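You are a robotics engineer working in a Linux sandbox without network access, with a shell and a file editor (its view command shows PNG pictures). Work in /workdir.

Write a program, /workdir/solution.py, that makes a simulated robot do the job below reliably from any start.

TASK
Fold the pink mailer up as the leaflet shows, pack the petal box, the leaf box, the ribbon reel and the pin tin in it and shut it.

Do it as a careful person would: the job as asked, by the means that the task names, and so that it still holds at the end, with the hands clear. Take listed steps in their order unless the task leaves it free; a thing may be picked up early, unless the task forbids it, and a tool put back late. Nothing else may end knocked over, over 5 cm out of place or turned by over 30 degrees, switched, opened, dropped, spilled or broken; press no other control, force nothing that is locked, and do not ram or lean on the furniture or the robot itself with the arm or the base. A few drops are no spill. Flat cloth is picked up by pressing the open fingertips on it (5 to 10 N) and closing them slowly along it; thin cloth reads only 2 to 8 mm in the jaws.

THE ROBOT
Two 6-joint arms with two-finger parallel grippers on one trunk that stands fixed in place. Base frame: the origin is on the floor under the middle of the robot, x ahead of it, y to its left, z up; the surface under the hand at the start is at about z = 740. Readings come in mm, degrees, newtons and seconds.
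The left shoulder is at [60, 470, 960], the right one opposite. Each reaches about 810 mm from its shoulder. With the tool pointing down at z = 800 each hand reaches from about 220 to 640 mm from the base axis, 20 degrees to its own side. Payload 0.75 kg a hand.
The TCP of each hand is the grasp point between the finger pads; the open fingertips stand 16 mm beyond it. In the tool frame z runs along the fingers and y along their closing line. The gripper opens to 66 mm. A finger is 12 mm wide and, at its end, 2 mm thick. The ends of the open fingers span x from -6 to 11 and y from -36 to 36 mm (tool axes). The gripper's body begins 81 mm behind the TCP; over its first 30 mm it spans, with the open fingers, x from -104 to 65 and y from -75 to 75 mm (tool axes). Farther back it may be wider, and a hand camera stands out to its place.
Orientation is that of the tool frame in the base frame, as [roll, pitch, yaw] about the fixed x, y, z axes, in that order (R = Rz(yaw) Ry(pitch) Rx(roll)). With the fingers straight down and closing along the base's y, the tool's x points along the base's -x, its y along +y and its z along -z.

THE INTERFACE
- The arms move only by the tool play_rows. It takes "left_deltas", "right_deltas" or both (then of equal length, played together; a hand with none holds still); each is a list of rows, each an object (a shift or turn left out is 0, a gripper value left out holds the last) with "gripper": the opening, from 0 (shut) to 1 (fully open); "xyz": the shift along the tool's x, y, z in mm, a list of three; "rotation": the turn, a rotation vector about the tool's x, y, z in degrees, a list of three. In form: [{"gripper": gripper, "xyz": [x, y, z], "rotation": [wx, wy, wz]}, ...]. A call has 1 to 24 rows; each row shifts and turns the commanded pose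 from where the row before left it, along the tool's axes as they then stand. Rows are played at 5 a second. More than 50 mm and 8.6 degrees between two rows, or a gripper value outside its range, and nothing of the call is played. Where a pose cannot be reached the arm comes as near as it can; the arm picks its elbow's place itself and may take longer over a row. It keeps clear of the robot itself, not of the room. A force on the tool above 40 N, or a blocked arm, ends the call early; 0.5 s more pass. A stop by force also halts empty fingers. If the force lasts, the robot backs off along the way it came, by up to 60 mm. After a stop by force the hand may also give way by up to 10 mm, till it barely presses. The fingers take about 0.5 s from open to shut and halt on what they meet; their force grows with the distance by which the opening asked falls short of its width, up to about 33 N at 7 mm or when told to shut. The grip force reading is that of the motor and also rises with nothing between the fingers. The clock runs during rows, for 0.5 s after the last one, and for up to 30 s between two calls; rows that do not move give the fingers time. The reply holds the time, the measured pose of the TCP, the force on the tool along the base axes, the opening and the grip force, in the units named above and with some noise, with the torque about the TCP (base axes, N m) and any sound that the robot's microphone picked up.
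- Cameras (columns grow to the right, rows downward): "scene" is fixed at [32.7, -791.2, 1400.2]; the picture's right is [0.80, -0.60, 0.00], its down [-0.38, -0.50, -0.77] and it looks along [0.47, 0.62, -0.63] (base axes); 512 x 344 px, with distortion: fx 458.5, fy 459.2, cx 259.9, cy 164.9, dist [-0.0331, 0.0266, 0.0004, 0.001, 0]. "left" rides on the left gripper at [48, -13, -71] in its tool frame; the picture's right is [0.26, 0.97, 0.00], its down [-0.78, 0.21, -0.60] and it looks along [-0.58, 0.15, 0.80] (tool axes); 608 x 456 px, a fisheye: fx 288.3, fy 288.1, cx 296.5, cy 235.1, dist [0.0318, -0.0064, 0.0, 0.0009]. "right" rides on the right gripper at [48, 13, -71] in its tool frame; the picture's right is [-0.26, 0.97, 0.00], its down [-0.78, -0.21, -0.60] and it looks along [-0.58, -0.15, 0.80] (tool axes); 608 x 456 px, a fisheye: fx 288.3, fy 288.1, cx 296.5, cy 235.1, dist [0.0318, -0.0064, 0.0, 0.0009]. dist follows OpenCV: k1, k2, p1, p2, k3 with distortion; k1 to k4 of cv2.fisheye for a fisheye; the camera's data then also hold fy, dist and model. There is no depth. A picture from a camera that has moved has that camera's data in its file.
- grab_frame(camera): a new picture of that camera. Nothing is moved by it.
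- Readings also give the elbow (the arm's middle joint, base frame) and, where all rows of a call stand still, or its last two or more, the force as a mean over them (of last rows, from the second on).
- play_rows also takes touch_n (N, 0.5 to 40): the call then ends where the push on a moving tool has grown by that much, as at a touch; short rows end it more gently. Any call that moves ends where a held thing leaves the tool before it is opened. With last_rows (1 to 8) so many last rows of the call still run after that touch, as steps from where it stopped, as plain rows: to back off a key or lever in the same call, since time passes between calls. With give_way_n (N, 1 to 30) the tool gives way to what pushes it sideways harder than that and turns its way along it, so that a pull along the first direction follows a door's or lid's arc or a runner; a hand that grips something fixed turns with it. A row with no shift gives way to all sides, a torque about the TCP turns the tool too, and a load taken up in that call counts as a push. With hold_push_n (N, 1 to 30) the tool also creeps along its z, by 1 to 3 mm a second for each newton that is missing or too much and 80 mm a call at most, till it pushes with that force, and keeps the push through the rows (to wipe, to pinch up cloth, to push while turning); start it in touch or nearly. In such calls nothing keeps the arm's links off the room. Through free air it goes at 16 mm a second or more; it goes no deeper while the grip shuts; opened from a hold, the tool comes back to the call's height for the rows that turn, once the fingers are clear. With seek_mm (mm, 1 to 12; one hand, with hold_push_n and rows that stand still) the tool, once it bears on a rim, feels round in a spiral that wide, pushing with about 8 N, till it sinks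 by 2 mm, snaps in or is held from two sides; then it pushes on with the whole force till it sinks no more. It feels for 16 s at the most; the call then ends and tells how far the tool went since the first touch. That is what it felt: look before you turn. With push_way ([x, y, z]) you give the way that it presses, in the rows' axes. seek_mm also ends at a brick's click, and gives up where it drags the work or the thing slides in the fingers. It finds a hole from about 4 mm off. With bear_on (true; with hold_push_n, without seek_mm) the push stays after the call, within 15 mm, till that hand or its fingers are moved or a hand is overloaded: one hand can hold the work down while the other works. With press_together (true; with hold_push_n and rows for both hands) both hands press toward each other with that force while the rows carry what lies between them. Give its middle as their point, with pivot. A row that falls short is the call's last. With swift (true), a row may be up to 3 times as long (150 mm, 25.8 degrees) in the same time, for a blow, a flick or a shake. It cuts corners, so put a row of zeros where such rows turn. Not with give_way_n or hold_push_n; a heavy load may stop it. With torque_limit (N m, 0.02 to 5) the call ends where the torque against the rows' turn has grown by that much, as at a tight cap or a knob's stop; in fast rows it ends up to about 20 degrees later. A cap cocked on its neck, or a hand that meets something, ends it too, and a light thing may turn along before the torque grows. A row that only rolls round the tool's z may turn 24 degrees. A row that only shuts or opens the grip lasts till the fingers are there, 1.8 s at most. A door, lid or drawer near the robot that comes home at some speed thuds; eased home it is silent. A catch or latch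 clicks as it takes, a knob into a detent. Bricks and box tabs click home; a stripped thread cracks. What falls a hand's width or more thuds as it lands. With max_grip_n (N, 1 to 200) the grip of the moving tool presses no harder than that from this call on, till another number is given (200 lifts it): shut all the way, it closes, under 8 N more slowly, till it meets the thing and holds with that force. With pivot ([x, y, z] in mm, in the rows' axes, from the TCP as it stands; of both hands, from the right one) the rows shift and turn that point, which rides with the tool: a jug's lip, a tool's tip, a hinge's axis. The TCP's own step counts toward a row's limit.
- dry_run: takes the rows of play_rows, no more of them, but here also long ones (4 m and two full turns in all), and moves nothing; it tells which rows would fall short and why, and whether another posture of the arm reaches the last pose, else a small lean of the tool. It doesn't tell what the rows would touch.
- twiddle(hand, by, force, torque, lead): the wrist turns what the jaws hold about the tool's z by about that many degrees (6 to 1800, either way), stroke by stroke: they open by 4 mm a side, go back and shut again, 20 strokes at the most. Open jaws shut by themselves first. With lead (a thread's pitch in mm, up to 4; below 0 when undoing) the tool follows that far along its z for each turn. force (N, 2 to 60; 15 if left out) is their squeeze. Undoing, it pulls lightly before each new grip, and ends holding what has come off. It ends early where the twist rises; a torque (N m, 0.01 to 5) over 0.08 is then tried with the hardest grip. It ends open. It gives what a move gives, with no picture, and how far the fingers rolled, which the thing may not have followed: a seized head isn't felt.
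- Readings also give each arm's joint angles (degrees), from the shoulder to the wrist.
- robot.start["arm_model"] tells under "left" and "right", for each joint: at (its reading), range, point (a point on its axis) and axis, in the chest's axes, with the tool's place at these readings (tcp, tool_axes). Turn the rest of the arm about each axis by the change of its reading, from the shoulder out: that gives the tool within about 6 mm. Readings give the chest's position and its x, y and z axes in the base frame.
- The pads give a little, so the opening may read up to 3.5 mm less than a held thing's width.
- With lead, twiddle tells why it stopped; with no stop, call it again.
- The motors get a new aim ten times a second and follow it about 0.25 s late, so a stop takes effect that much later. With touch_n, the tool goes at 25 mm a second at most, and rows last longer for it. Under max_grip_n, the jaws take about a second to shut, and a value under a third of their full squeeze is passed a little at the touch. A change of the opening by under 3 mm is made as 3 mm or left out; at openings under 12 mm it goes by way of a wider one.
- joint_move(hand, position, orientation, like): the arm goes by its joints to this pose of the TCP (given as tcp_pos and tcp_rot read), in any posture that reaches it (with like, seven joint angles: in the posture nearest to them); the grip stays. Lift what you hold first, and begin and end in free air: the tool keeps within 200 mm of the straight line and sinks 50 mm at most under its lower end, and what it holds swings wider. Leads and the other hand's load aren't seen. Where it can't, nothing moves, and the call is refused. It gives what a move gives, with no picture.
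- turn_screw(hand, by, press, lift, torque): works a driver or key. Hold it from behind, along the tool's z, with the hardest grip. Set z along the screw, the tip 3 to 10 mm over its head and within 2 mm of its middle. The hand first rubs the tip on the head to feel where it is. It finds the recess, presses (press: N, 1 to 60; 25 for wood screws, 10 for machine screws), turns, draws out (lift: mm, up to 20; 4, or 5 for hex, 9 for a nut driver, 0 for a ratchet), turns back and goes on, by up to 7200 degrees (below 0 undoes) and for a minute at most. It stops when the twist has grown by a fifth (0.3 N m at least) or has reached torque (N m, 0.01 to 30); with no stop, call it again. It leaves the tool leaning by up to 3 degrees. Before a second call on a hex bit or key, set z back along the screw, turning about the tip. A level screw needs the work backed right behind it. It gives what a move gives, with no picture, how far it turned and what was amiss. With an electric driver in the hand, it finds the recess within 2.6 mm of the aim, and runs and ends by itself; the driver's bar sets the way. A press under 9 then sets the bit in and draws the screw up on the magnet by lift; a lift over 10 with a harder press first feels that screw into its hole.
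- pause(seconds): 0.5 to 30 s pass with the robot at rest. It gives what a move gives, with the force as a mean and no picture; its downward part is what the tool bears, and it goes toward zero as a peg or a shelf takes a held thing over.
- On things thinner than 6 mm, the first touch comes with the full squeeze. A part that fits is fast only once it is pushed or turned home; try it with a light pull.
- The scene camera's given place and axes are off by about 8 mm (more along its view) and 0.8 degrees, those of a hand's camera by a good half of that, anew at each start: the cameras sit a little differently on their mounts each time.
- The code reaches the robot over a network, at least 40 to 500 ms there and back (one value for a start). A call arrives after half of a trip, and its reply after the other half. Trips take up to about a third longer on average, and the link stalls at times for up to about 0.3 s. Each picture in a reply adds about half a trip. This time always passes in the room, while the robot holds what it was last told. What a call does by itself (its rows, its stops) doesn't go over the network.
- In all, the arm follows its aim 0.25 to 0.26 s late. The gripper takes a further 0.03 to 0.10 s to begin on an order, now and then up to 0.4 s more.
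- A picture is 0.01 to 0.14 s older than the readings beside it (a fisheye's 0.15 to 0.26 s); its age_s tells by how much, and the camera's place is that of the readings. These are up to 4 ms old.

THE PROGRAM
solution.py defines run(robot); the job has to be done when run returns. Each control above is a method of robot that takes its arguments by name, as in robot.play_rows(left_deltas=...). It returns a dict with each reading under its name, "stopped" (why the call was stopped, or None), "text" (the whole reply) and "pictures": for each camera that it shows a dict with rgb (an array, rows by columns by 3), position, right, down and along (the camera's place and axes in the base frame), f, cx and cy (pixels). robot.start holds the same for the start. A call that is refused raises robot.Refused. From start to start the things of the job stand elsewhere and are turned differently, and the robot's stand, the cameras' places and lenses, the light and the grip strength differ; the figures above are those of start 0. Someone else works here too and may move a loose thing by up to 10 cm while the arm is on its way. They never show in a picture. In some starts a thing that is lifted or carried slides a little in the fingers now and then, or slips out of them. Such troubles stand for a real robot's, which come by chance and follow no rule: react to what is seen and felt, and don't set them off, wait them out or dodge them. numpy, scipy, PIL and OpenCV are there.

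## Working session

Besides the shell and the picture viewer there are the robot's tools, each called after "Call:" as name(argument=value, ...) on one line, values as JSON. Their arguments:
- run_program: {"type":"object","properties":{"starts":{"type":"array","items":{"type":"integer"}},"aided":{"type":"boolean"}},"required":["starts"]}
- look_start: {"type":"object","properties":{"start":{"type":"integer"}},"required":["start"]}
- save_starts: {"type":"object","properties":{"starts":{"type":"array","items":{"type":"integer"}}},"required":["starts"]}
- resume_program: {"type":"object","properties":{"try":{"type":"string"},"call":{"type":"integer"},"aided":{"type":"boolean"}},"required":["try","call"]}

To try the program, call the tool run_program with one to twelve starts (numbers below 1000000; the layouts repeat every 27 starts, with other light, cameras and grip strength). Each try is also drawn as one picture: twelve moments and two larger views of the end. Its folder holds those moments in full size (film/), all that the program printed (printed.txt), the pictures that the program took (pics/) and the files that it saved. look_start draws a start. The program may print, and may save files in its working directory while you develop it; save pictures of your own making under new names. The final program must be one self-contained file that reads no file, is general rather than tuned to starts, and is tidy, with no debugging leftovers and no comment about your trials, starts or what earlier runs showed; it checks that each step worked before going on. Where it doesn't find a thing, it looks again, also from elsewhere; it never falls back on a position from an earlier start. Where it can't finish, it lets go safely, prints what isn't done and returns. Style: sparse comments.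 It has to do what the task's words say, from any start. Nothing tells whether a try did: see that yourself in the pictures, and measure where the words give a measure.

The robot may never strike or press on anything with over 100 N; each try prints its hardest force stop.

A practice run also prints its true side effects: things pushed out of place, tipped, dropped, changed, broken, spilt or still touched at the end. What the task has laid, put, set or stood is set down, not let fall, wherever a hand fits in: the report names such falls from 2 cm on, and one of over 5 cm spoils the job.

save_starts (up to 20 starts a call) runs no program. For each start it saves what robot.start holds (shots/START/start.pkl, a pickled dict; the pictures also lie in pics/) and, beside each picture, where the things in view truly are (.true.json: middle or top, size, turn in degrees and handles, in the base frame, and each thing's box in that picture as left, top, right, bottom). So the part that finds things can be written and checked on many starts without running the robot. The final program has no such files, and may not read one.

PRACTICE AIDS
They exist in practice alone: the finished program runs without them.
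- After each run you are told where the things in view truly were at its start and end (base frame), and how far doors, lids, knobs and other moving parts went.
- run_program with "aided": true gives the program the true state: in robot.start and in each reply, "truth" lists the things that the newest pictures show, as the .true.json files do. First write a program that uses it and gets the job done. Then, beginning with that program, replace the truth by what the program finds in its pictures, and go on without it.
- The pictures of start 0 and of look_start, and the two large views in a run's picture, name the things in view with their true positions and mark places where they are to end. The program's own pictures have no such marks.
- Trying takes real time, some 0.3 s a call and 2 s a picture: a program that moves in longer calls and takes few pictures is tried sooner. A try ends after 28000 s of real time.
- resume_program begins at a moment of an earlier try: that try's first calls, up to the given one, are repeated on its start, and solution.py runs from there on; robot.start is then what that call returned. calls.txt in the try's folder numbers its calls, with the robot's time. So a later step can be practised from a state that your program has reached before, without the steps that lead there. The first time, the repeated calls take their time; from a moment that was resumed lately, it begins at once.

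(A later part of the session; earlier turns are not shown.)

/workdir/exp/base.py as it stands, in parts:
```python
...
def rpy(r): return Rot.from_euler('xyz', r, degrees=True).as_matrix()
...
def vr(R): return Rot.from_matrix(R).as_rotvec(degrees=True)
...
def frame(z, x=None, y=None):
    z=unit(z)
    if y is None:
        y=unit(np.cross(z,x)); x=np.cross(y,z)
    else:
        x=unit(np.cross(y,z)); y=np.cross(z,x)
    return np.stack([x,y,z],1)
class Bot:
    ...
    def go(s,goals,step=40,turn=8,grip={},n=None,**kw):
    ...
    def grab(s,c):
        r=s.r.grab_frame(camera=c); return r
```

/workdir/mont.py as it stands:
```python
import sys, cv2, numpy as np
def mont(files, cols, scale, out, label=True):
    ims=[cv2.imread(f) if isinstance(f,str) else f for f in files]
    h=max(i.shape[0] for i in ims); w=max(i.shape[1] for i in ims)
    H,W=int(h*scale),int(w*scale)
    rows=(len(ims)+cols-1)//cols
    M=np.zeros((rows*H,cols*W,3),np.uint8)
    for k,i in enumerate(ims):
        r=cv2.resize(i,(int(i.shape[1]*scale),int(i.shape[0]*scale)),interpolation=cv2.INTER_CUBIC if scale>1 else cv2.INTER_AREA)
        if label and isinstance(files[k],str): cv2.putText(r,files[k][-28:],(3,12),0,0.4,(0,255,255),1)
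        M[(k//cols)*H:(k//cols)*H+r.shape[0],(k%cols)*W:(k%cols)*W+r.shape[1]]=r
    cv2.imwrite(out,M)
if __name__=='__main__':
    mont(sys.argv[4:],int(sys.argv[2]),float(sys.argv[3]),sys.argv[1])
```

View /workdir/v/a.png

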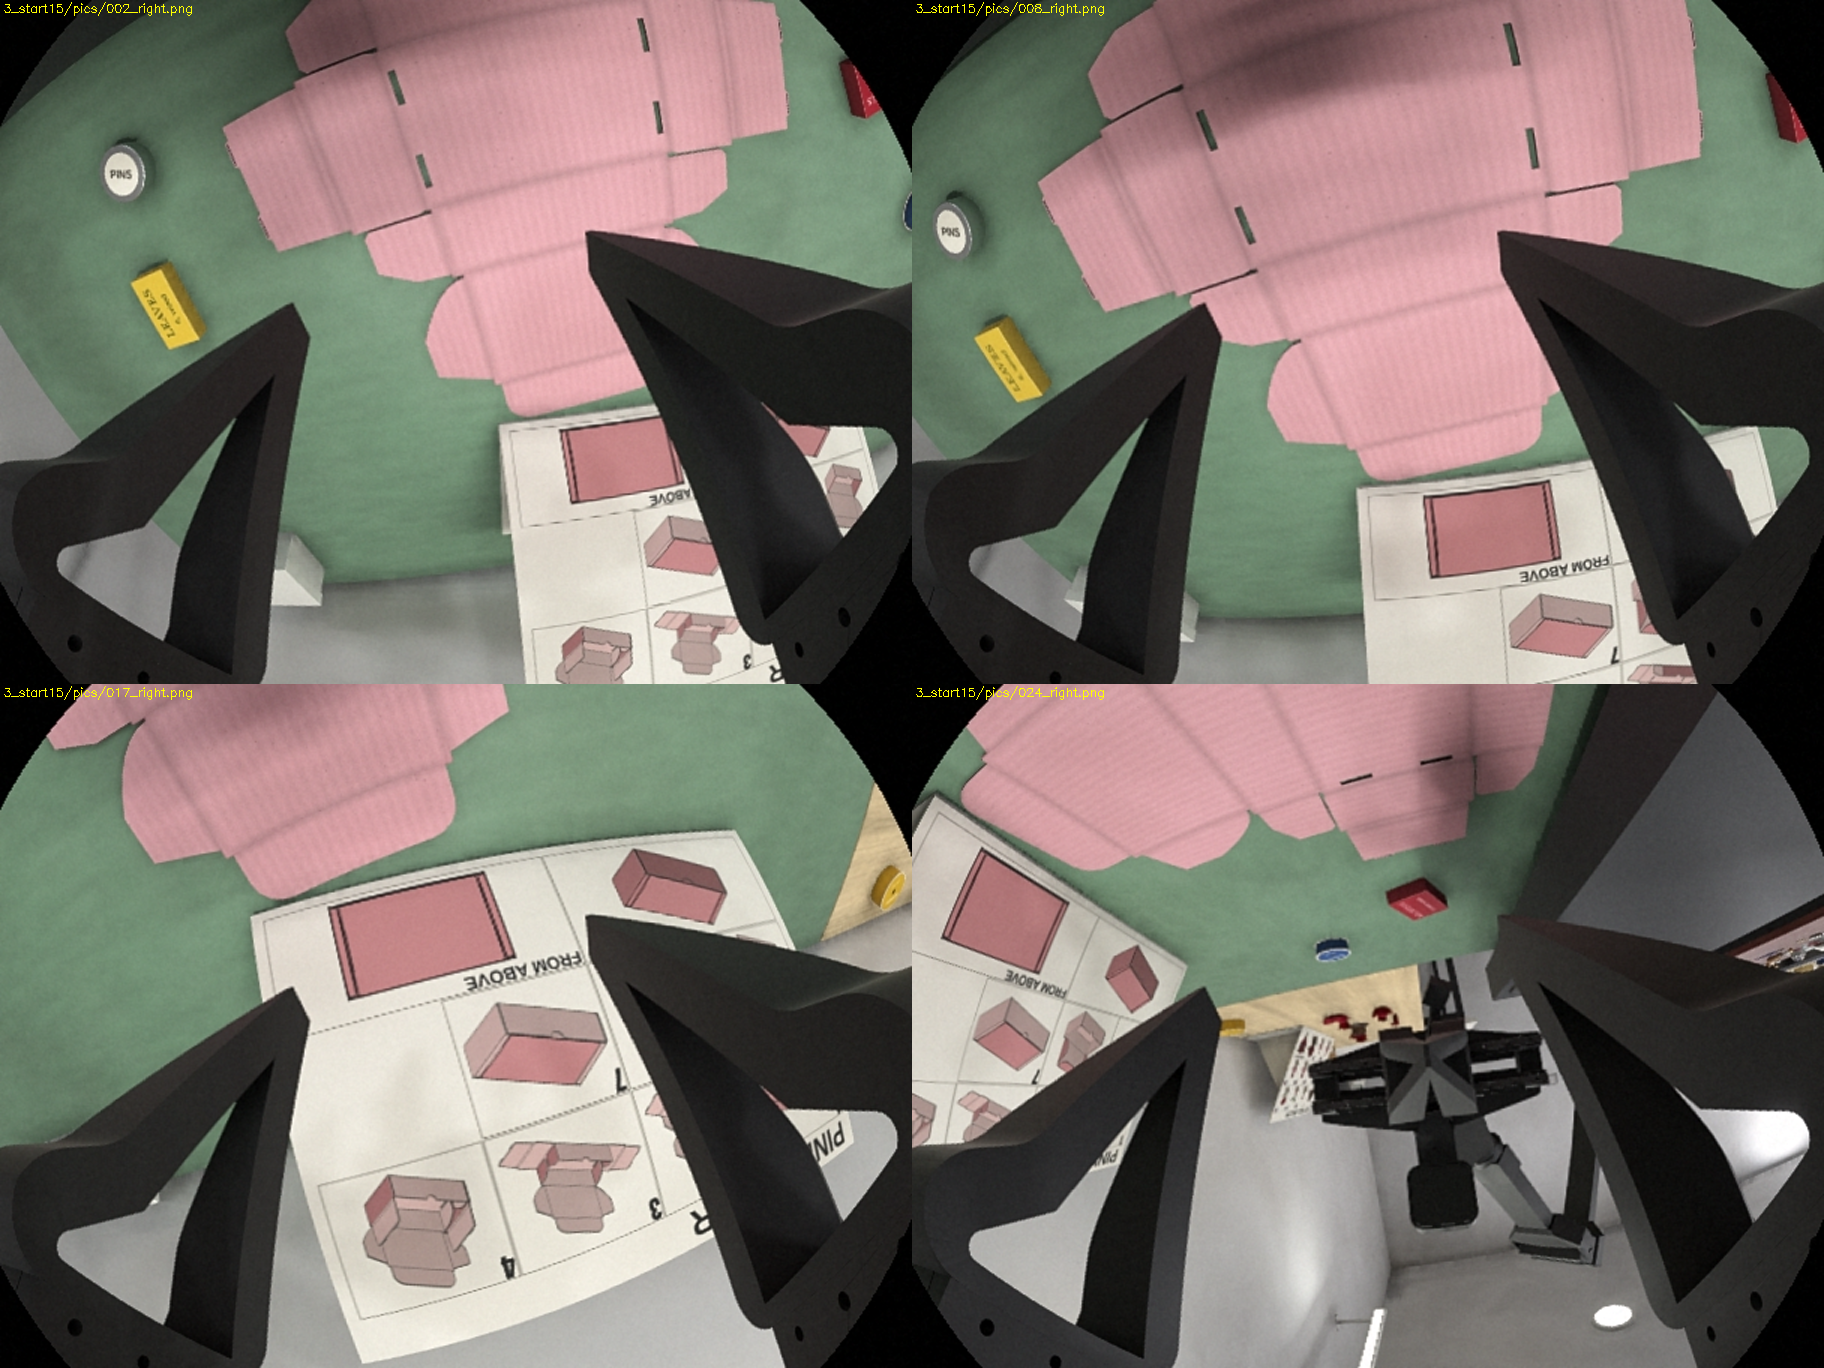

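View /workdir/v/b.png

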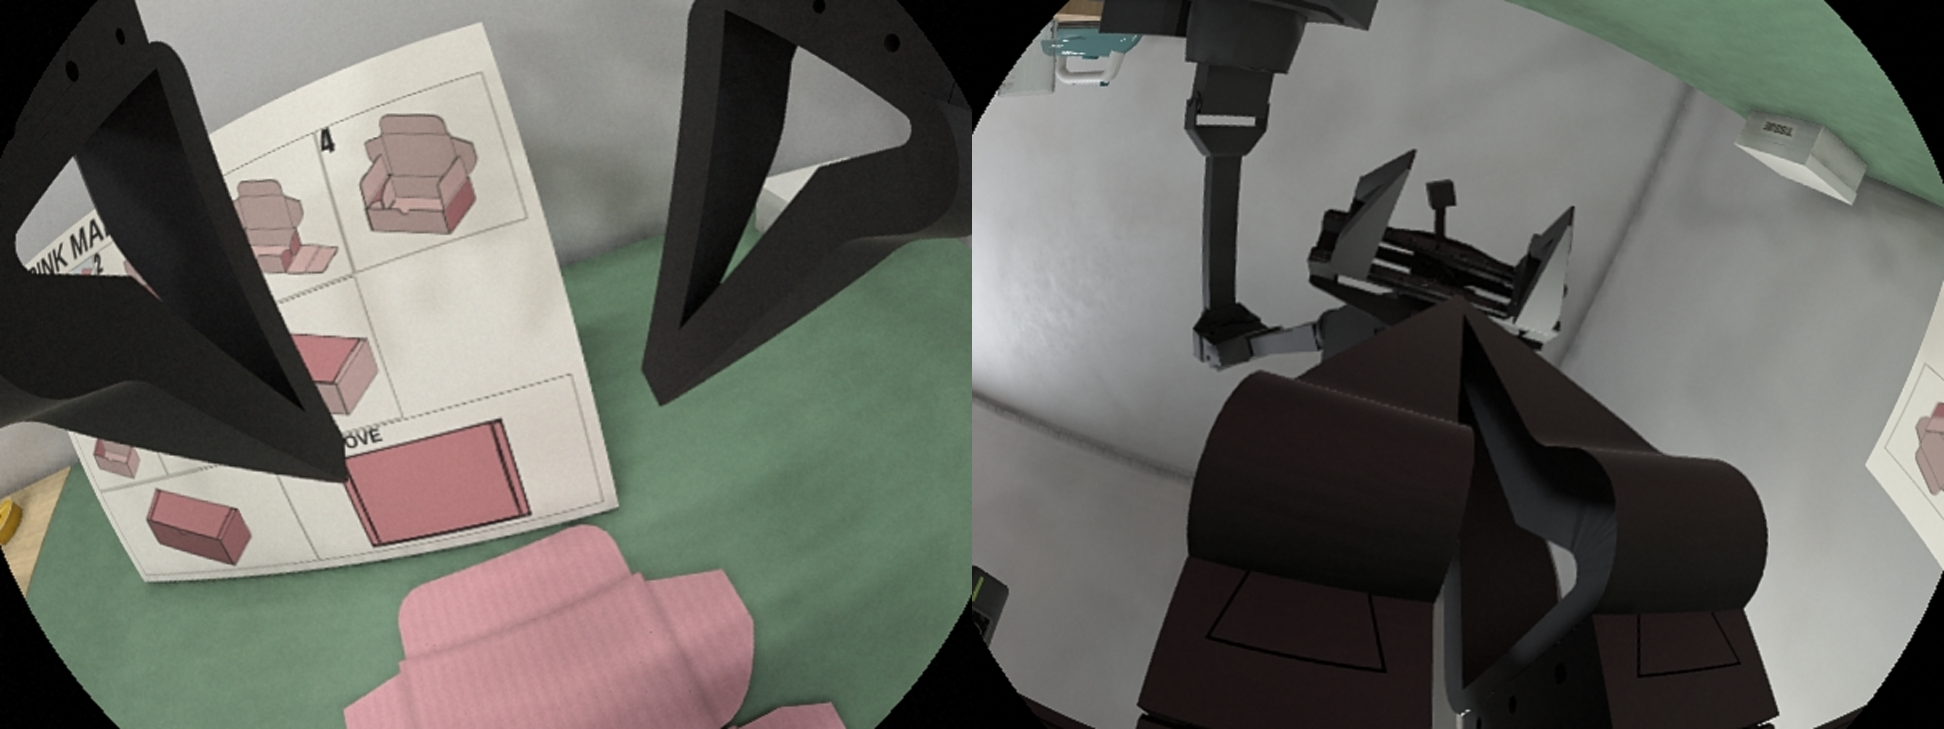

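```bash
cd /workdir; cat > exp/kin.py <<'EOF'
SIDE = {'left': 1.0, 'right': -1.0}
UP, UPA, FORE, HAND = np.hypot(60, 300), np.arctan2(60, 300), 300.0, 199.7
def Rx(a): c,s=np.cos(a),np.sin(a); return np.array([[1,0,0],[0,c,-s],[0,s,c]])
def Ry(a): c,s=np.cos(a),np.sin(a); return np.array([[c,0,s],[0,1,0],[-s,0,c]])
def Rz(a): c,s=np.cos(a),np.sin(a); return np.array([[c,-s,0],[s,c,0],[0,0,1]])
TOOL = Ry(np.pi/2)
def fk(h, q, full=False):
    m=-SIDE[h]; q=np.radians(q); S=np.array([60,470*SIDE[h],960.])
    R1=Rz(m*q[0]); E=S+R1@Ry(q[1])@np.array([60,0,300.])
    R3=R1@Ry(q[1]+q[2]-np.pi/2); W=E+R3[:,0]*FORE
    R4=R3@Rx(m*q[3]); R5=R4@Ry(q[4]); R=R5@Rx(m*q[5])@TOOL
    p=W+R[:,2]*HAND
    if not full: return p,R
    ax=np.array([[0,0,m],R1[:,1],R1[:,1],m*R3[:,0],R4[:,1],m*R5[:,0]]); pt=np.array([S,S,E,W,W,W])
    return p,R,ax,pt
def jac(h,q):
    p,R,ax,pt=fk(h,q,True)
    return np.vstack([np.cross(ax,p-pt).T,ax.T])
def ik(h,p,R,near=None):
    m=-SIDE[h]; S=np.array([60,470*SIDE[h],960.]); W=p-R[:,2]*HAND-S
    a=np.arctan2(W[1],W[0]); r=np.hypot(W[0],W[1]); d=np.hypot(r,W[2])
    c=(d*d-UP*UP-FORE*FORE)/(2*UP*FORE)
    if c>1 or c<-1: return None
    e=np.arccos(c); q2=np.arctan2(r,W[2])-np.arctan2(FORE*np.sin(e),UP+FORE*c)-UPA; q3=e+UPA
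    M=(Rz(a)@Ry(q2+q3-np.pi/2)).T@R@TOOL.T
    q5=np.arccos(np.clip(M[0,0],-1,1)); q4=np.arctan2(M[1,0],-M[2,0]); q6=np.arctan2(M[0,1],M[0,2])
    A=np.degrees([m*a,q2,q3,m*q4,q5,m*q6]); B=A*[1,1,1,1,-1,1]+[0,0,0,180,0,180]
    near=np.array([0,0,0,0,60,0.]) if near is None else near
    for X in (A,B): X[[3,5]]=(X[[3,5]]-near[[3,5]]+180)%360-180+near[[3,5]]
    return min((A,B),key=lambda X:np.abs(X-near)[3:].sum())
def joints(r,h): return np.delete(np.array(r[h+'_joint angles']),2)
EOF
cat > exp/e2.py <<'EOF'
def run(robot):
    b=Bot(robot); rng=np.random.default_rng(0); log=[]
    D=frame([0,0,-1],x=[-1,0,0])
    def rec(): log.append(({h:b.cmd[h] for h in b.cmd},{k:v for k,v in b.last.items() if k not in('pictures','text','truth')}))
    rec()
    b.go({'left':([330,200,900],frame([0.2,-0.5,-1],x=[-1,0,0])),'right':([330,-200,900],frame([0.2,0.5,-1],x=[-1,0,0]))}); rec()
    q={h:ik(h,*b.cmd[h]) for h in b.cmd}; q0=dict(q)
    for j in range(6):
        for d in [1,1,1,1,-0.5,-0.5,-0.5,-0.5,-0.5,-0.5,-1,-1,-3,0.5,0.5,0.5,0.5,2]:
            for h in q: q[h]=q[h]+np.eye(6)[j]*d*(0.7 if j<3 else 2)
            b.go({h:fk(h,q[h]) for h in q},n=1); rec()
    for i in range(60):
        for h in q: q[h]=q0[h]+rng.uniform(-1,1,6)*[7,7,7,25,20,50]
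        b.go({h:fk(h,q[h]) for h in q},step=20,turn=5); rec()
    pics=[]
    for h,o in (('right','left'),('left','right')):
        s=SIDE[h]
        b.go({o:([300,-350*s,1000],D)})
        for p,z,x in [([380,0,900],[0.2,-0.3*s,-1],[-1,0,0]),([380,0,850],[0.2,-0.3*s,-1],[-1,0,0]),([330,0,850],[0.2,-0.3*s,-1],[-1,s,0]),([330,0,850],[0,-0.6*s,-1],[0,s,0]),([330,0,820],[0,-1*s,-1],[0,s,0]),
                      ([330,0,850],[0.6,-0.6*s,-1],[-1,s,0]),([330,50*s,850],[0,0,-1],[-1,0,0]),([280,50*s,850],[-0.2,0,-1],[-1,0,0]),([300,50*s,850],[0,0,-1],[0,s,0]),([300,50*s,850],[0,0,-1],[1,s,0])]:
            b.go({h:(p,frame(z,x=x))}); b.go({h:(p,frame(z,x=x))},n=2); rec()
            r=b.grab(h); pics.append((h,log[-1],r['pictures'][h]))
        b.go({h:([330,150*s,950],D)})
    for h in q:
        for g in (0,0.25,0.5,0.75,1):
            b.go({h:b.cmd[h]},grip={h:g},n=4); rec(); r=b.grab(h); pics.append((h,log[-1],r['pictures'][h]))
    pickle.dump((log,pics,robot.start['arm_model'],r.get('truth')),open('log.pkl','wb'))
EOF
cat exp/base.py exp/kin.py exp/e2.py > solution.py
```

```text
(no output)
```

Call:
run_program(starts=[15,17], aided=true)

```text
start 15: the program ran to its end; ended at 353 s after 253 calls; force stops 0; side effects: none; picture: runs/004_start15/film.png
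truly, at the start (base frame, mm): pink mailer middle [304.0, -33.0, 741.0], turned -86.0 degrees; petal box middle [293.0, 276.0, 749.0], turned -67.0 degrees; pink mailer inside top [308.0, -33.0, 743.0], turned -86.0 degrees; leaf box middle [377.0, -339.0, 748.0], turned -178.0 degrees; ribbon reel middle [421.0, 385.0, 749.0], turned 13.0 degrees; pin tin middle [266.0, -319.0, 748.0], turned 66.0 degrees; pink mailer right back ear middle [390.0, -137.0, 741.0], turned to 0.0 degrees (shut 90.0, open 0.0); pink mailer right wall top middle [313.0, -178.0, 741.0], turned to 0.0 degrees (shut 90.0, open 0.0); pink mailer right outer wall middle [311.0, -148.0, 741.0], turned to -0.0 degrees (shut 90.0, open 0.0); pink mailer right inner wall middle [315.0, -207.0, 741.0], turned to 0.0 degrees (shut 90.0, open 0.0); pink mailer right lid wing middle [471.0, -120.0, 741.0], turned to 0.0 degrees (shut 90.0, open 0.0); pink mailer back wall middle [385.0, -28.0, 741.0], turned to -0.0 degrees (shut 90.0, open 0.0); pink mailer right front ear middle [231.0, -147.0, 741.0], turned to -0.0 degrees (shut 90.0, open 0.0); pink mailer lid middle [464.0, -24.0, 741.0], turned to -0.0 degrees (shut 90.0, open 0.0); pink mailer left wall top middle [295.0, 111.0, 741.0], turned to 0.0 degrees (shut 90.0, open 0.0); pink mailer left outer wall middle [297.0, 81.0, 741.0], turned to -0.0 degrees (shut 90.0, open 0.0)
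truly, at the end (base frame, mm): pink mailer middle [304.0, -33.0, 741.0], turned -86.0 degrees; petal box middle [293.0, 276.0, 749.0], turned -67.0 degrees; pink mailer inside top [308.0, -33.0, 743.0], turned -86.0 degrees; leaf box middle [377.0, -339.0, 748.0], turned -178.0 degrees; ribbon reel middle [421.0, 385.0, 749.0], turned 13.0 degrees; pin tin middle [266.0, -319.0, 748.0], turned 66.0 degrees; pink mailer left back ear middle [377.0, 80.0, 741.0], turned to 0.0 degrees (shut 90.0, open 0.0); pink mailer left inner wall middle [293.0, 140.0, 741.0], turned to 0.0 degrees (shut 90.0, open 0.0); pink mailer left wall top middle [295.0, 111.0, 741.0], turned to 0.0 degrees (shut 90.0, open 0.0); pink mailer left outer wall middle [297.0, 81.0, 741.0], turned to -0.0 degrees (shut 90.0, open 0.0); pink mailer left lid wing middle [459.0, 72.0, 741.0], turned to 0.0 degrees (shut 90.0, open 0.0); pink mailer left front ear middle [218.0, 70.0, 741.0], turned to -0.0 degrees (shut 90.0, open 0.0); pink mailer back wall middle [385.0, -28.0, 741.0], turned to -0.0 degrees (shut 90.0, open 0.0); pink mailer lid middle [464.0, -24.0, 741.0], turned to -0.0 degrees (shut 90.0, open 0.0); pink mailer right inner wall middle [315.0, -207.0, 741.0], turned to 0.0 degrees (shut 90.0, open 0.0); pink mailer front wall middle [223.0, -38.0, 741.0], turned to 0.0 degrees (shut 90.0, open 0.0)
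truly, parts that move: pink mailer right back ear turns from 90 (shut) to 0 (open) degrees: 0 at the start, 0 to 0 on the way, 0 at the end; pink mailer right wall top turns from 90 (shut) to 0 (open) degrees: 0 at the start, 0 to 0 on the way, 0 at the end; pink mailer right outer wall turns from 90 (shut) to 0 (open) degrees: -0 at the start, -0 to -0 on the way, -0 at the end; pink mailer right inner wall turns from 90 (shut) to 0 (open) degrees: 0 at the start, 0 to 0 on the way, 0 at the end; pink mailer right lid wing turns from 90 (shut) to 0 (open) degrees: 0 at the start, 0 to 0 on the way, 0 at the end; pink mailer back wall turns from 90 (shut) to 0 (open) degrees: -0 at the start, -0 to -0 on the way, -0 at the end; pink mailer right front ear turns from 90 (shut) to 0 (open) degrees: -0 at the start, -0 to -0 on the way, -0 at the end; pink mailer lid turns from 90 (shut) to 0 (open) degrees: -0 at the start, -0 to -0 on the way, -0 at the end

start 17: the program ran to its end; ended at 391 s after 253 calls; force stops 0; side effects: none; picture: runs/004_start17/film.png
truly, at the start (base frame, mm): pink mailer middle [313.0, 48.0, 741.0], turned -88.0 degrees; petal box middle [377.0, 341.0, 749.0], turned -130.0 degrees; pink mailer inside top [317.0, 48.0, 743.0], turned -88.0 degrees; leaf box middle [284.0, -254.0, 748.0], turned -111.0 degrees; ribbon reel middle [543.0, 245.0, 749.0], turned -92.0 degrees; pin tin middle [466.0, -199.0, 748.0], turned -123.0 degrees; pink mailer left inner wall middle [307.0, 222.0, 741.0], turned to 0.0 degrees (shut 90.0, open 0.0); pink mailer left wall top middle [308.0, 193.0, 741.0], turned to 0.0 degrees (shut 90.0, open 0.0); pink mailer left outer wall middle [309.0, 163.0, 741.0], turned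 to -0.0 degrees (shut 90.0, open 0.0); pink mailer left back ear middle [389.0, 160.0, 741.0], turned to 0.0 degrees (shut 90.0, open 0.0); pink mailer right wall top middle [318.0, -96.0, 741.0], turned to 0.0 degrees (shut 90.0, open 0.0); pink mailer right inner wall middle [319.0, -126.0, 741.0], turned to 0.0 degrees (shut 90.0, open 0.0); pink mailer right front ear middle [237.0, -63.0, 741.0], turned to -0.0 degrees (shut 90.0, open 0.0); pink mailer right outer wall middle [317.0, -67.0, 741.0], turned to -0.0 degrees (shut 90.0, open 0.0); pink mailer left front ear middle [230.0, 154.0, 741.0], turned to -0.0 degrees (shut 90.0, open 0.0); pink mailer left lid wing middle [471.0, 150.0, 741.0], turned to 0.0 degrees (shut 90.0, open 0.0)
truly, at the end (base frame, mm): pink mailer middle [313.0, 48.0, 741.0], turned -88.0 degrees; petal box middle [377.0, 341.0, 749.0], turned -130.0 degrees; pink mailer inside top [317.0, 48.0, 743.0], turned -88.0 degrees; leaf box middle [284.0, -254.0, 748.0], turned -111.0 degrees; ribbon reel middle [543.0, 245.0, 749.0], turned -92.0 degrees; pin tin middle [466.0, -199.0, 748.0], turned -123.0 degrees; pink mailer left back ear middle [389.0, 160.0, 741.0], turned to 0.0 degrees (shut 90.0, open 0.0); pink mailer left outer wall middle [309.0, 163.0, 741.0], turned to -0.0 degrees (shut 90.0, open 0.0); pink mailer left wall top middle [308.0, 193.0, 741.0], turned to 0.0 degrees (shut 90.0, open 0.0); pink mailer back wall middle [394.0, 51.0, 741.0], turned to -0.0 degrees (shut 90.0, open 0.0); pink mailer left inner wall middle [307.0, 222.0, 741.0], turned to 0.0 degrees (shut 90.0, open 0.0); pink mailer left lid wing middle [471.0, 150.0, 741.0], turned to 0.0 degrees (shut 90.0, open 0.0); pink mailer left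 front ear middle [230.0, 154.0, 741.0], turned to -0.0 degrees (shut 90.0, open 0.0); pink mailer lid middle [473.0, 54.0, 741.0], turned to -0.0 degrees (shut 90.0, open 0.0); pink mailer front wall middle [232.0, 46.0, 741.0], turned to 0.0 degrees (shut 90.0, open 0.0); pink mailer tuck flap middle [549.0, 56.0, 741.0], turned to -0.0 degrees (shut 90.0, open 0.0)
truly, parts that move: pink mailer left inner wall turns from 90 (shut) to 0 (open) degrees: 0 at the start, 0 to 0 on the way, 0 at the end; pink mailer left wall top turns from 90 (shut) to 0 (open) degrees: 0 at the start, 0 to 0 on the way, 0 at the end; pink mailer left outer wall turns from 90 (shut) to 0 (open) degrees: -0 at the start, -0 to -0 on the way, -0 at the end; pink mailer left back ear turns from 90 (shut) to 0 (open) degrees: 0 at the start, 0 to 0 on the way, 0 at the end; pink mailer right wall top turns from 90 (shut) to 0 (open) degrees: 0 at the start, 0 to 0 on the way, 0 at the end; pink mailer right inner wall turns from 90 (shut) to 0 (open) degrees: 0 at the start, 0 to 0 on the way, 0 at the end; pink mailer right front ear turns from 90 (shut) to 0 (open) degrees: -0 at the start, -0 to -0 on the way, -0 at the end; pink mailer right outer wall turns from 90 (shut) to 0 (open) degrees: -0 at the start, -0 to -0 on the way, -0 at the end
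```

```bash
cd /workdir; cat runs/004_start15/printed.txt | head; cat > an1.py <<'EOF'
exec(open('exp/base.py').read()); exec(open('exp/kin.py').read())
np.set_printoptions(precision=2)
import sys
for run in ['004_start15','004_start17']:
  log,pics,am,tr=pickle.load(open(f'runs/{run}/log.pkl','rb'))
  for h in ('left','right'):
    E=[];Q=[];C=[];T=[]
    for cmd,r in log:
        q=joints(r,h); p,R=fk(h,q); pm,Rm=np.array(r[h+'_tcp_pos']),rpy(r[h+'_tcp_rot'])
        E.append(np.r_[p-pm,vr(R@Rm.T)])
        qm=ik(h,pm,Rm,q); qc=ik(h,*cmd[h],q)
        Q.append(qm); C.append(qc if qc is not None else qm*np.nan); T.append(jac(h,qm).T@np.r_[np.array(r[h+'_ft_force'])/1000,r[h+'_moment']])
    E,Q,C,T=map(np.array,(E,Q,C,T))
    print(run,h,'fk err',E.mean(0),E.std(0))
    if run=='004_start15' and h=='right':
        for j in range(6):
            s=slice(2+18*j,2+18*(j+1)); print(j,'cmd',C[s,j]-C[1,j]); print('  q ',Q[s,j]-C[1,j])
    s=slice(110,170); d=np.sign(np.diff(C,axis=0,prepend=C[:1]))[s]; e=(C-Q)[s]; big=np.abs(np.diff(C,axis=0,prepend=C[:1]))[s]>2.5
    for j in range(6):
        a=e[(d[:,j]>0)&big[:,j],j]; bb=e[(d[:,j]<0)&big[:,j],j]
        k=np.polyfit(np.radians(e[:,j]),T[s,j],1)
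        print('  j',j,'up %.2f+-%.2f down %.2f+-%.2f'%(a.mean(),a.std(),bb.mean(),bb.std()),'kp',k, 'res',np.std(T[s,j]-np.polyval(k,np.radians(e[:,j]))).round(2))
EOF
python3 an1.py
```

```text
004_start15 left fk err [ 0.22 -0.28  0.    0.01  0.02 -0.06] [0.25 0.22 0.27 0.04 0.05 0.05]
  j 0 up 0.19+-0.22 down -0.20+-0.15 kp [-30.46  -0.03] res 0.31
  j 1 up 0.43+-0.14 down -0.47+-0.10 kp [-66.88   0.15] res 0.59
  j 2 up 0.26+-0.17 down -0.72+-0.22 kp [-133.79   -0.47] res 0.7
  j 3 up -0.52+-0.57 down -0.83+-0.70 kp [-3.39 -0.06] res 0.2
  j 4 up 0.27+-0.23 down -0.14+-0.27 kp [-7.25 -0.03] res 0.63
  j 5 up 0.98+-0.75 down 0.22+-0.56 kp [-2.6   0.04] res 0.08
004_start15 right fk err [ 0.3   0.23  0.01 -0.01  0.02  0.05] [0.23 0.23 0.27 0.05 0.05 0.05]
0 cmd [ 0.7   1.4   2.1   2.8   2.45  2.1   1.75  1.4   1.05  0.7   0.   -0.7  -2.8  -2.45 -2.1  -1.75 -1.4   0.  ]
  q  [ 0.38  0.98  1.77  2.53  2.53  2.34  2.21  1.91  1.63  1.14  0.39 -0.17 -2.72 -2.73 -2.52 -2.14 -1.77 -0.17]
1 cmd [ 0.7   1.4   2.1   2.8   2.45  2.1   1.75  1.4   1.05  0.7   0.   -0.7  -2.8  -2.45 -2.1  -1.75 -1.4   0.  ]
  q  [ 0.31  0.87  1.7   2.29  2.29  2.33  2.34  1.92  1.59  1.36  0.47 -0.16 -2.39 -2.41 -2.42 -2.41 -1.99 -0.65]
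2 cmd [ 0.7   1.4   2.1   2.8   2.45  2.1   1.75  1.4   1.05  0.7  -0.   -0.7  -2.8  -2.45 -2.1  -1.75 -1.4  -0.  ]
  q  [ 0.73  1.41  1.88  2.81  2.82  2.62  2.46  2.08  1.79  1.49  0.86  0.2  -2.02 -2.14 -2.19 -2.01 -1.44 -0.26]
3 cmd [ 2.  4.  6.  8.  7.  6.  5.  4.  3.  2. -0. -2. -8. -7. -6. -5. -4. -0.]
  q  [ 1.63  3.82  5.29  8.52  7.5   6.39  6.05  4.84  3.8   2.79  0.85 -1.63 -7.58 -6.82 -5.69 -4.96 -4.12  0.33]
4 cmd [ 2.  4.  6.  8.  7.  6.  5.  4.  3.  2.  0. -2. -8. -7. -6. -5. -4.  0.]
  q  [ 1.59  3.62  5.53  8.02  7.28  6.21  5.06  3.87  3.18  2.24  0.18 -1.99 -7.35 -7.22 -6.21 -5.58 -4.65 -0.25]
5 cmd [ 2.  4.  6.  8.  7.  6.  5.  4.  3.  2.  0. -2. -8. -7. -6. -5. -4. -0.]
  q  [ 0.82  2.48  5.21  6.93  7.17  5.33  5.56  4.26  3.83  1.1  -0.43 -2.19 -7.8  -7.4  -6.66 -6.46 -5.6  -0.76]
  j 0 up 0.46+-0.17 down 0.05+-0.26 kp [-25.85   0.11] res 0.35
  j 1 up 0.61+-0.14 down -0.36+-0.20 kp [-46.25   0.21] res 0.64
  j 2 up 0.14+-0.29 down -0.92+-0.24 kp [-141.89   -0.8 ] res 0.75
  j 3 up -0.83+-0.99 down -1.40+-0.91 kp [0.97 0.01] res 0.2
  j 4 up 0.26+-0.29 down -0.26+-0.30 kp [-14.02   0.03] res 0.67
  j 5 up 1.88+-1.05 down 0.83+-0.84 kp [-1.66  0.04] res 0.07
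004_start17 left fk err [ 0.29 -0.27  0.01  0.01  0.02 -0.05] [0.28 0.22 0.29 0.05 0.06 0.05]
  j 0 up 0.22+-0.28 down -0.32+-0.16 kp [-28.38  -0.06] res 0.31
  j 1 up 0.27+-0.15 down -0.66+-0.16 kp [-54.1   -0.04] res 0.49
  j 2 up 0.35+-0.23 down -0.49+-0.24 kp [-117.79   -0.12] res 0.61
  j 3 up 0.33+-0.81 down -0.12+-0.52 kp [-2.75  0.01] res 0.16
  j 4 up 0.29+-0.29 down -0.10+-0.37 kp [ 3.07 -0.05] res 0.54
  j 5 up 0.41+-0.63 down -0.49+-0.67 kp [-2.07  0.01] res 0.07
004_start17 right fk err [ 0.31  0.26  0.   -0.01  0.02  0.06] [0.27 0.22 0.26 0.05 0.05 0.06]
  j 0 up 0.46+-0.23 down -0.03+-0.21 kp [-33.72   0.13] res 0.34
  j 1 up 0.48+-0.17 down -0.40+-0.24 kp [-38.44   0.14] res 0.53
  j 2 up -0.01+-0.31 down -0.90+-0.29 kp [-111.88   -0.8 ] res 0.76
  j 3 up -1.35+-1.03 down -1.88+-1.02 kp [-0.93 -0.03] res 0.18
  j 4 up 0.14+-0.32 down -0.32+-0.35 kp [-1.23  0.01] res 0.57
  j 5 up 2.22+-0.97 down 1.24+-1.05 kp [-0.78  0.04] res 0.06
```

```bash
cd /workdir; cat > an2.py <<'EOF'
exec(open('exp/base.py').read()); exec(open('exp/kin.py').read())
np.set_printoptions(precision=2)
for run in ['004_start15','004_start17']:
  log,pics,am,tr=pickle.load(open(f'runs/{run}/log.pkl','rb'))
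  for h in ('right',):
    for i in list(range(0,190,7)):
        cmd,r=log[i]; q=joints(r,h);pm,Rm=np.array(r[h+'_tcp_pos']),rpy(r[h+'_tcp_rot'])
        qc=ik(h,*cmd[h],q)
        print(i,pm-cmd[h][0],vr(Rm@cmd[h][1].T),'q',q,'e',(q-qc) if qc is not None else None, r[h+'_ft_force'])
  break
EOF
python3 an2.py
```

```text
0 [0. 0. 0.] [0. 0. 0.] q [43.9 20.2 77.8  0.  83.3 43.5] e [ 0.01  0.2  -0.25  0.1   0.15 -0.09] [0.0, -0.3, -1.0]
7 [-1.22  2.49 -0.9 ] [0.28 0.25 0.22] q [ 40.1   0.4 127.6  29.1  30.3  17.6] e [ 0.21  0.34 -0.2   0.72 -0.02 -0.67] [2.0, 2.1, -1.2]
14 [-1.07  1.81 -0.6 ] [0.4  0.21 0.23] q [ 35.1   0.3 127.7  29.3  30.4  17.4] e [ 0.11  0.24 -0.1   0.92  0.08 -0.87] [2.1, 2.6, -1.4]
21 [1.65 0.77 3.94] [ 0.56 -0.72 -0.08] q [ 37.8   1.  127.7  28.6  30.   18. ] e [ 0.01 -0.46 -0.1   0.22 -0.32 -0.27] [0.1, -1.1, 1.2]
28 [-0.78 -0.29 -3.57] [-0.27  0.51  0.02] q [ 37.8   1.7 127.7  28.6  30.4  18.1] e [ 0.01  0.59 -0.1   0.22  0.08 -0.17] [1.6, 0.8, -3.9]
35 [0.09 2.09 5.  ] [ 0.91 -0.63  0.16] q [ 37.8  -2.3 127.8  29.3  30.1  17.4] e [ 0.01 -0.61 -0.    0.92 -0.22 -0.87] [0.3, 0.7, 2.6]
42 [-1.91 -0.29  1.39] [ 0.23 -0.07  0.17] q [ 37.8  -0.3 130.5  28.7  30.5  17.8] e [ 0.01 -0.36  0.25  0.32  0.18 -0.47] [-2.7, -2.4, 0.2]
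49 [-4.56 -2.18 -1.82] [0.03 0.48 0.15] q [ 37.8  -0.3 127.9  29.   30.4  17.7] e [ 0.01 -0.36  0.8   0.62  0.08 -0.57] [-3.1, -2.0, -0.3]
56 [0.84 0.73 3.14] [ 0.16 -0.44  0.  ] q [ 37.8  -0.3 127.5  30.1  30.5  18.5] e [ 0.01 -0.36 -0.3  -0.28  0.18  0.23] [0.7, 0.1, 1.1]
63 [0.59 2.16 3.09] [ 0.73 -0.32 -0.16] q [ 37.8  -0.2 127.7  33.4  30.2  17.6] e [ 0.01 -0.26 -0.1   1.02 -0.12 -0.67] [1.0, 1.4, 0.8]
70 [0.15 1.24 2.47] [ 0.44 -0.28 -0.09] q [ 37.8  -0.2 127.7  22.8  30.1  18. ] e [ 0.01 -0.26 -0.1   0.42 -0.22 -0.27] [-1.9, -0.7, 1.5]
77 [-0.48  0.57  1.54] [ 0.3 -0.1  0.1] q [ 37.8  -0.1 127.8  28.6  38.4  18. ] e [ 0.01 -0.16 -0.    0.22  0.08 -0.27] [-0.3, 0.7, 0.2]
84 [-1.4  0.7  1.4] [0.38 0.13 0.13] q [ 37.8  -0.1 127.8  29.   30.6  17.9] e [ 0.01 -0.16 -0.    0.62  0.28 -0.37] [-1.7, -0.3, 0.8]
91 [0.1 1.2 1.4] [ 0.45 -0.27  0.15] q [ 37.8   0.  127.8  29.1  30.1  17.5] e [ 0.01 -0.06 -0.    0.72 -0.22 -0.77] [-1.1, -0.3, -0.4]
98 [-0.   0.4  1. ] [ 0.37  0.11 -0.7 ] q [ 37.8   0.  127.8  28.7  30.2  23.7] e [ 0.01 -0.06 -0.    0.32 -0.12  0.43] [0.2, -0.2, 0.8]
105 [-0.  -0.2  0.4] [ 0.06 -0.33  0.2 ] q [ 37.8   0.  127.8  28.3  30.2  11. ] e [ 0.01 -0.06 -0.   -0.08 -0.12 -0.27] [-0.2, -1.3, -1.1]
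112 [ 1.41 -0.35 -0.04] [ 0.11 -0.04 -0.49] q [ 40.3  -1.4 122.6  39.4  31.1  -0.4] e [-0.13  0.1  -0.09 -0.06 -0.24  0.31] [2.6, 1.1, -0.2]
119 [ 3.43  0.59 -0.38] [ 0.37  0.14 -0.7 ] q [ 40.8   0.8 133.2   7.2  43.9 -25.3] e [-0.6   0.56 -0.61  0.51 -0.08 -0.24] [4.1, 3.0, -1.5]
126 [-1.94 -4.12 -6.82] [-0.51  0.66 -0.32] q [ 44.2   1.9 126.   13.   36.9 -12.5] e [-0.29  0.58  0.72  0.24 -0.32 -0.28] [-0.3, -0.5, -3.2]
133 [ 2.24 -0.43 -1.7 ] [0.16 0.42 0.05] q [ 42.9   0.4 132.5  39.9  22.5  43.3] e [-0.68  0.68 -0.39  1.44  0.42 -1.73] [4.2, 4.7, 0.2]
140 [ 1.71  0.03 -1.85] [ 0.32 -0.01  0.09] q [ 38.5  -3.7 134.4   9.9  27.8   6.3] e [-0.41  0.57 -0.06  1.14 -0.61 -1.43] [5.9, 3.3, -1.6]
147 [-0.33 -2.46  2.08] [ 0.31  0.01 -0.33] q [ 40.3   4.2 130.7  22.2  33.6  24.2] e [-0.45 -0.67  0.41  0.38  0.25 -0.41] [-2.9, -0.6, 0.9]
154 [-3.42 -3.84 -1.65] [0.49 0.61 0.24] q [ 32.2  -4.6 127.8  32.6  18.6  42.5] e [-0.72 -0.45  0.95  3.61  0.49 -3.76] [-5.3, -4.6, -0.1]
161 [2.45 0.73 5.09] [ 0.68 -0.27  0.57] q [ 32.2   3.2 129.7  27.8  16.6  31. ] e [-0.6  -0.34 -0.46  2.95  0.81 -3.64] [0.8, -0.3, 1.8]
168 [ 2.34 -0.16  4.07] [ 0.94 -0.35 -0.65] q [ 40.3  -2.  127.8  14.   47.4 -12.2] e [-0.54 -0.64  0.01  0.68 -0.1  -0.43] [0.5, 1.4, 2.9]
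175 [  0.7  -3.2 -19.4] [ 1.42  0.07 16.58] q [ 59.   28.9 106.5  35.7   4.1 -37. ] e [ -5.74   1.41   3.15 -93.57  20.5   78.13] [3.5, 4.7, -3.8]
182 [100.8   1.3 -27.5] [ 2.34 -0.07 16.31] q [ 18.3   2.5 104.    2.4  73.2   1.3] e [ -8.27  18.4  -14.46   2.4   -4.24 -25.27] [5.4, 2.5, 0.0]
189 [ 99.8   0.6 -26.9] [ 2.44 -0.06 16.31] q [ 18.3   2.2 104.2   2.5  73.2   1.2] e [ -8.27  18.1  -14.26   2.5   -4.24 -25.37] [2.0, 0.8, 0.0]
```

```bash
cd /workdir; cat > exp/cam.py <<'EOF'
class Cam:
    def __init__(s, pic):
        s.rgb=pic.get('rgb'); s.p=np.array(pic['position'],float)
        U,_,V=np.linalg.svd(np.stack([pic['right'],pic['down'],pic['along']],1)); s.R=U@V
        s.f=np.array([pic['f'],pic.get('fy',pic['f'])]); s.c=np.array([pic['cx'],pic['cy']]); s.k=np.array(pic.get('dist',[0]*5),float); s.fish=pic.get('model')=='fisheye'
    def pix(s,X):
        r=np.hypot(X[...,0],X[...,1])+1e-9; k=s.k
        if s.fish:
            t=np.arctan2(r,X[...,2]); u=t*t
            return X[...,:2]*(t*(1+u*(k[0]+u*(k[1]+u*(k[2]+u*k[3]))))/r)[...,None]*s.f+s.c
        z=np.maximum(X[...,2],r*0.7); x,y=X[...,0]/z,X[...,1]/z; u=x*x+y*y; g=1+u*(k[0]+u*(k[1]+u*k[4]))
        return np.stack([x*g+2*k[2]*x*y+k[3]*(u+2*x*x),y*g+k[2]*(u+2*y*y)+2*k[3]*x*y],-1)*s.f+s.c
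    def project(s,P): return s.pix((np.asarray(P,float)-s.p)@s.R)
    def ray(s,uv):
        d=(np.asarray(uv,float)-s.c)/s.f; r=np.linalg.norm(d,axis=-1)+1e-9; t=r.copy(); k=s.k
        for _ in range(8):
            u=t*t; t=r/(1+u*(k[0]+u*(k[1]+u*((k[2]+u*k[3]) if s.fish else k[4]))))
        a=t if s.fish else np.arctan(t)
        return np.concatenate([d*(np.sin(a)/r)[...,None],np.cos(a)[...,None]],-1)@s.R.T
    def on_plane(s,uv,z):
        d=s.ray(uv); return s.p+d*((z-s.p[2])/d[...,2])[...,None]
EOF
cat > util.py <<'EOF'
for f in ('base','kin','cam'): exec(open(f'/workdir/exp/{f}.py').read())
import json
from mont import mont
def load(path):
    d=json.load(open(path+'.json')); d['rgb']=cv2.imread(path+'.png')[...,::-1].copy(); return d
def rect(c,o,yaw,x0,x1,y0,y1,s,z=742.5):
    X,Y=np.meshgrid(np.arange(x0,x1,1/s),np.arange(y1,y0,-1/s)); P=np.stack([X,Y,0*X],-1)@Rz(np.radians(yaw)).T+[o[0],o[1],z]
    uv=c.project(P).astype(np.float32); return cv2.remap(c.rgb[...,::-1],uv[...,0],uv[...,1],cv2.INTER_CUBIC)
EOF
python3 - <<'EOF'
from util import *
ims=[]
for n in ('002_right','008_right'):
    c=Cam(load('runs/003_start15/pics/'+n)); im=rect(c,(304,-33),-86.4,-220,220,-120,280,2.2)
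    for x in range(-200,201,50): cv2.line(im,(int((x+220)*2.2),0),(int((x+220)*2.2),2000),(255,255,0),1)
    for y in range(-100,281,50): cv2.line(im,(0,int((280-y)*2.2)),(2000,int((280-y)*2.2)),(255,255,0),1)
    ims.append(im)
mont(ims,2,1,'v/a.png')
EOF
```

```text
(no output)
```

View /workdir/v/a.png

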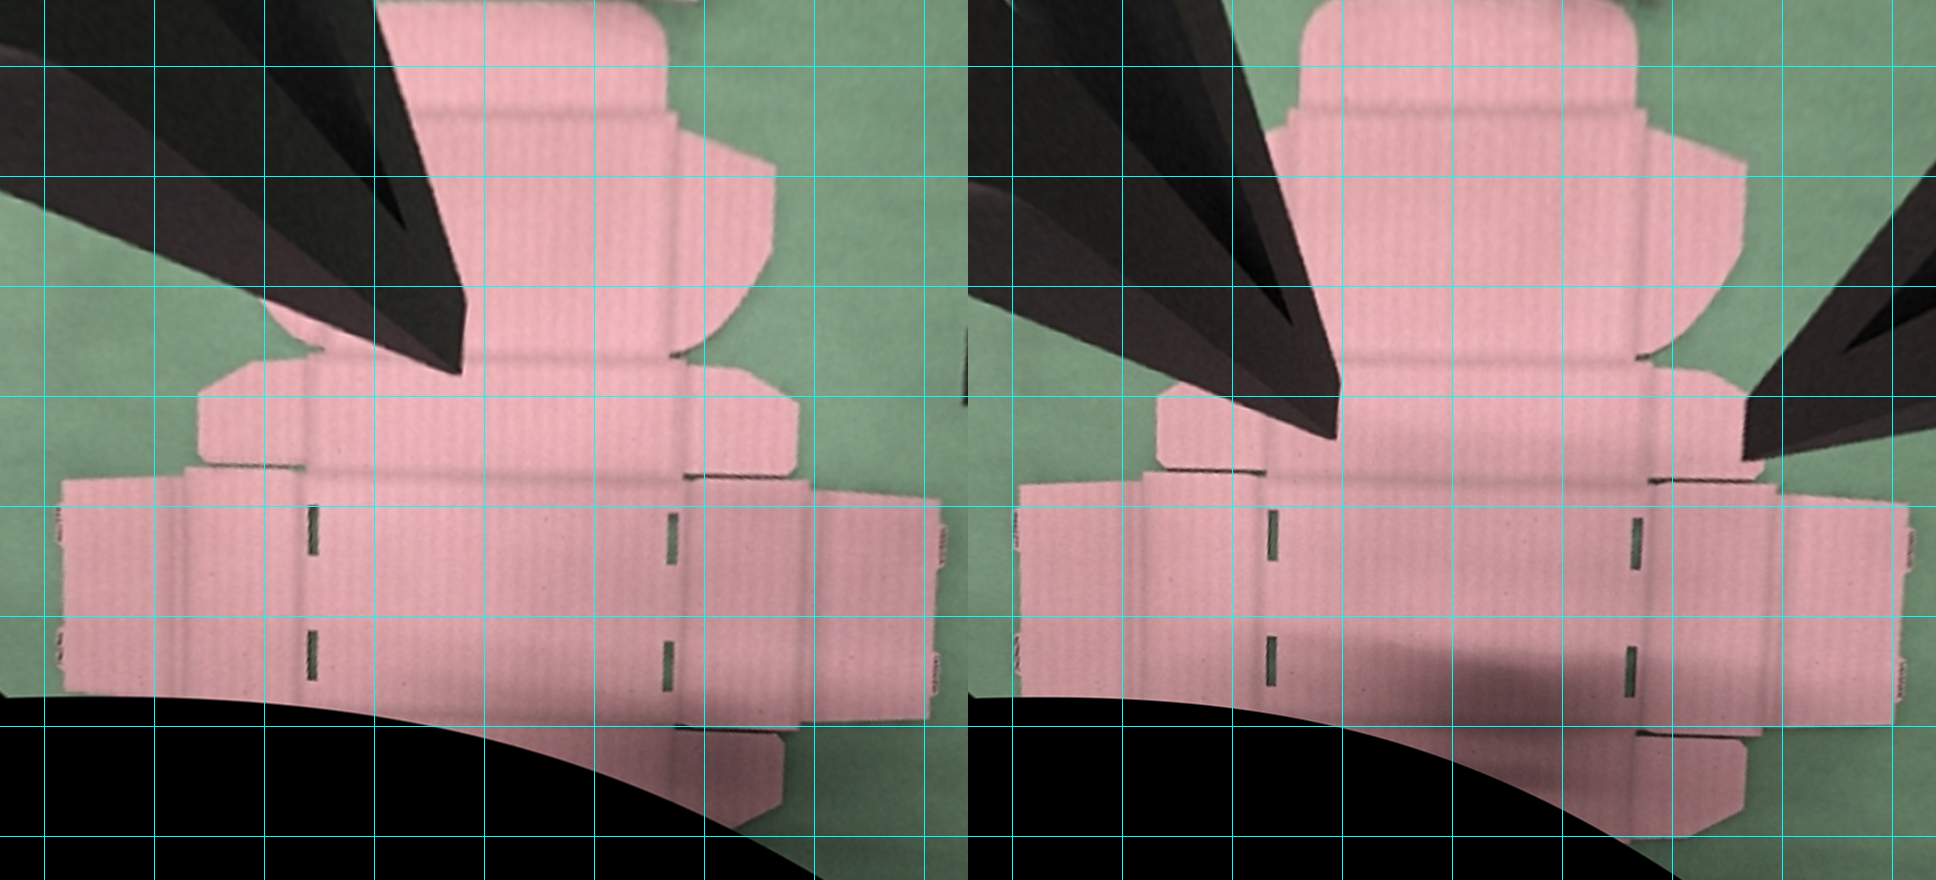

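```bash
cd /workdir; python3 - <<'EOF'
from util import *
log,pics,am,tr=pickle.load(open('runs/004_start17/log.pkl','rb'))
mont([p[2]['rgb'][...,::-1].copy() for p in pics[:20]],5,0.62,'v/a.png')
a=cv2.imread('runs/003_start15/pics/008_right.png')[20:240,60:260]
b=pics[14][2]['rgb'][...,::-1][0:220,200:400]
mont([a,b],2,4.5,'v/b.png')
EOF
```

```text
(no output)
```

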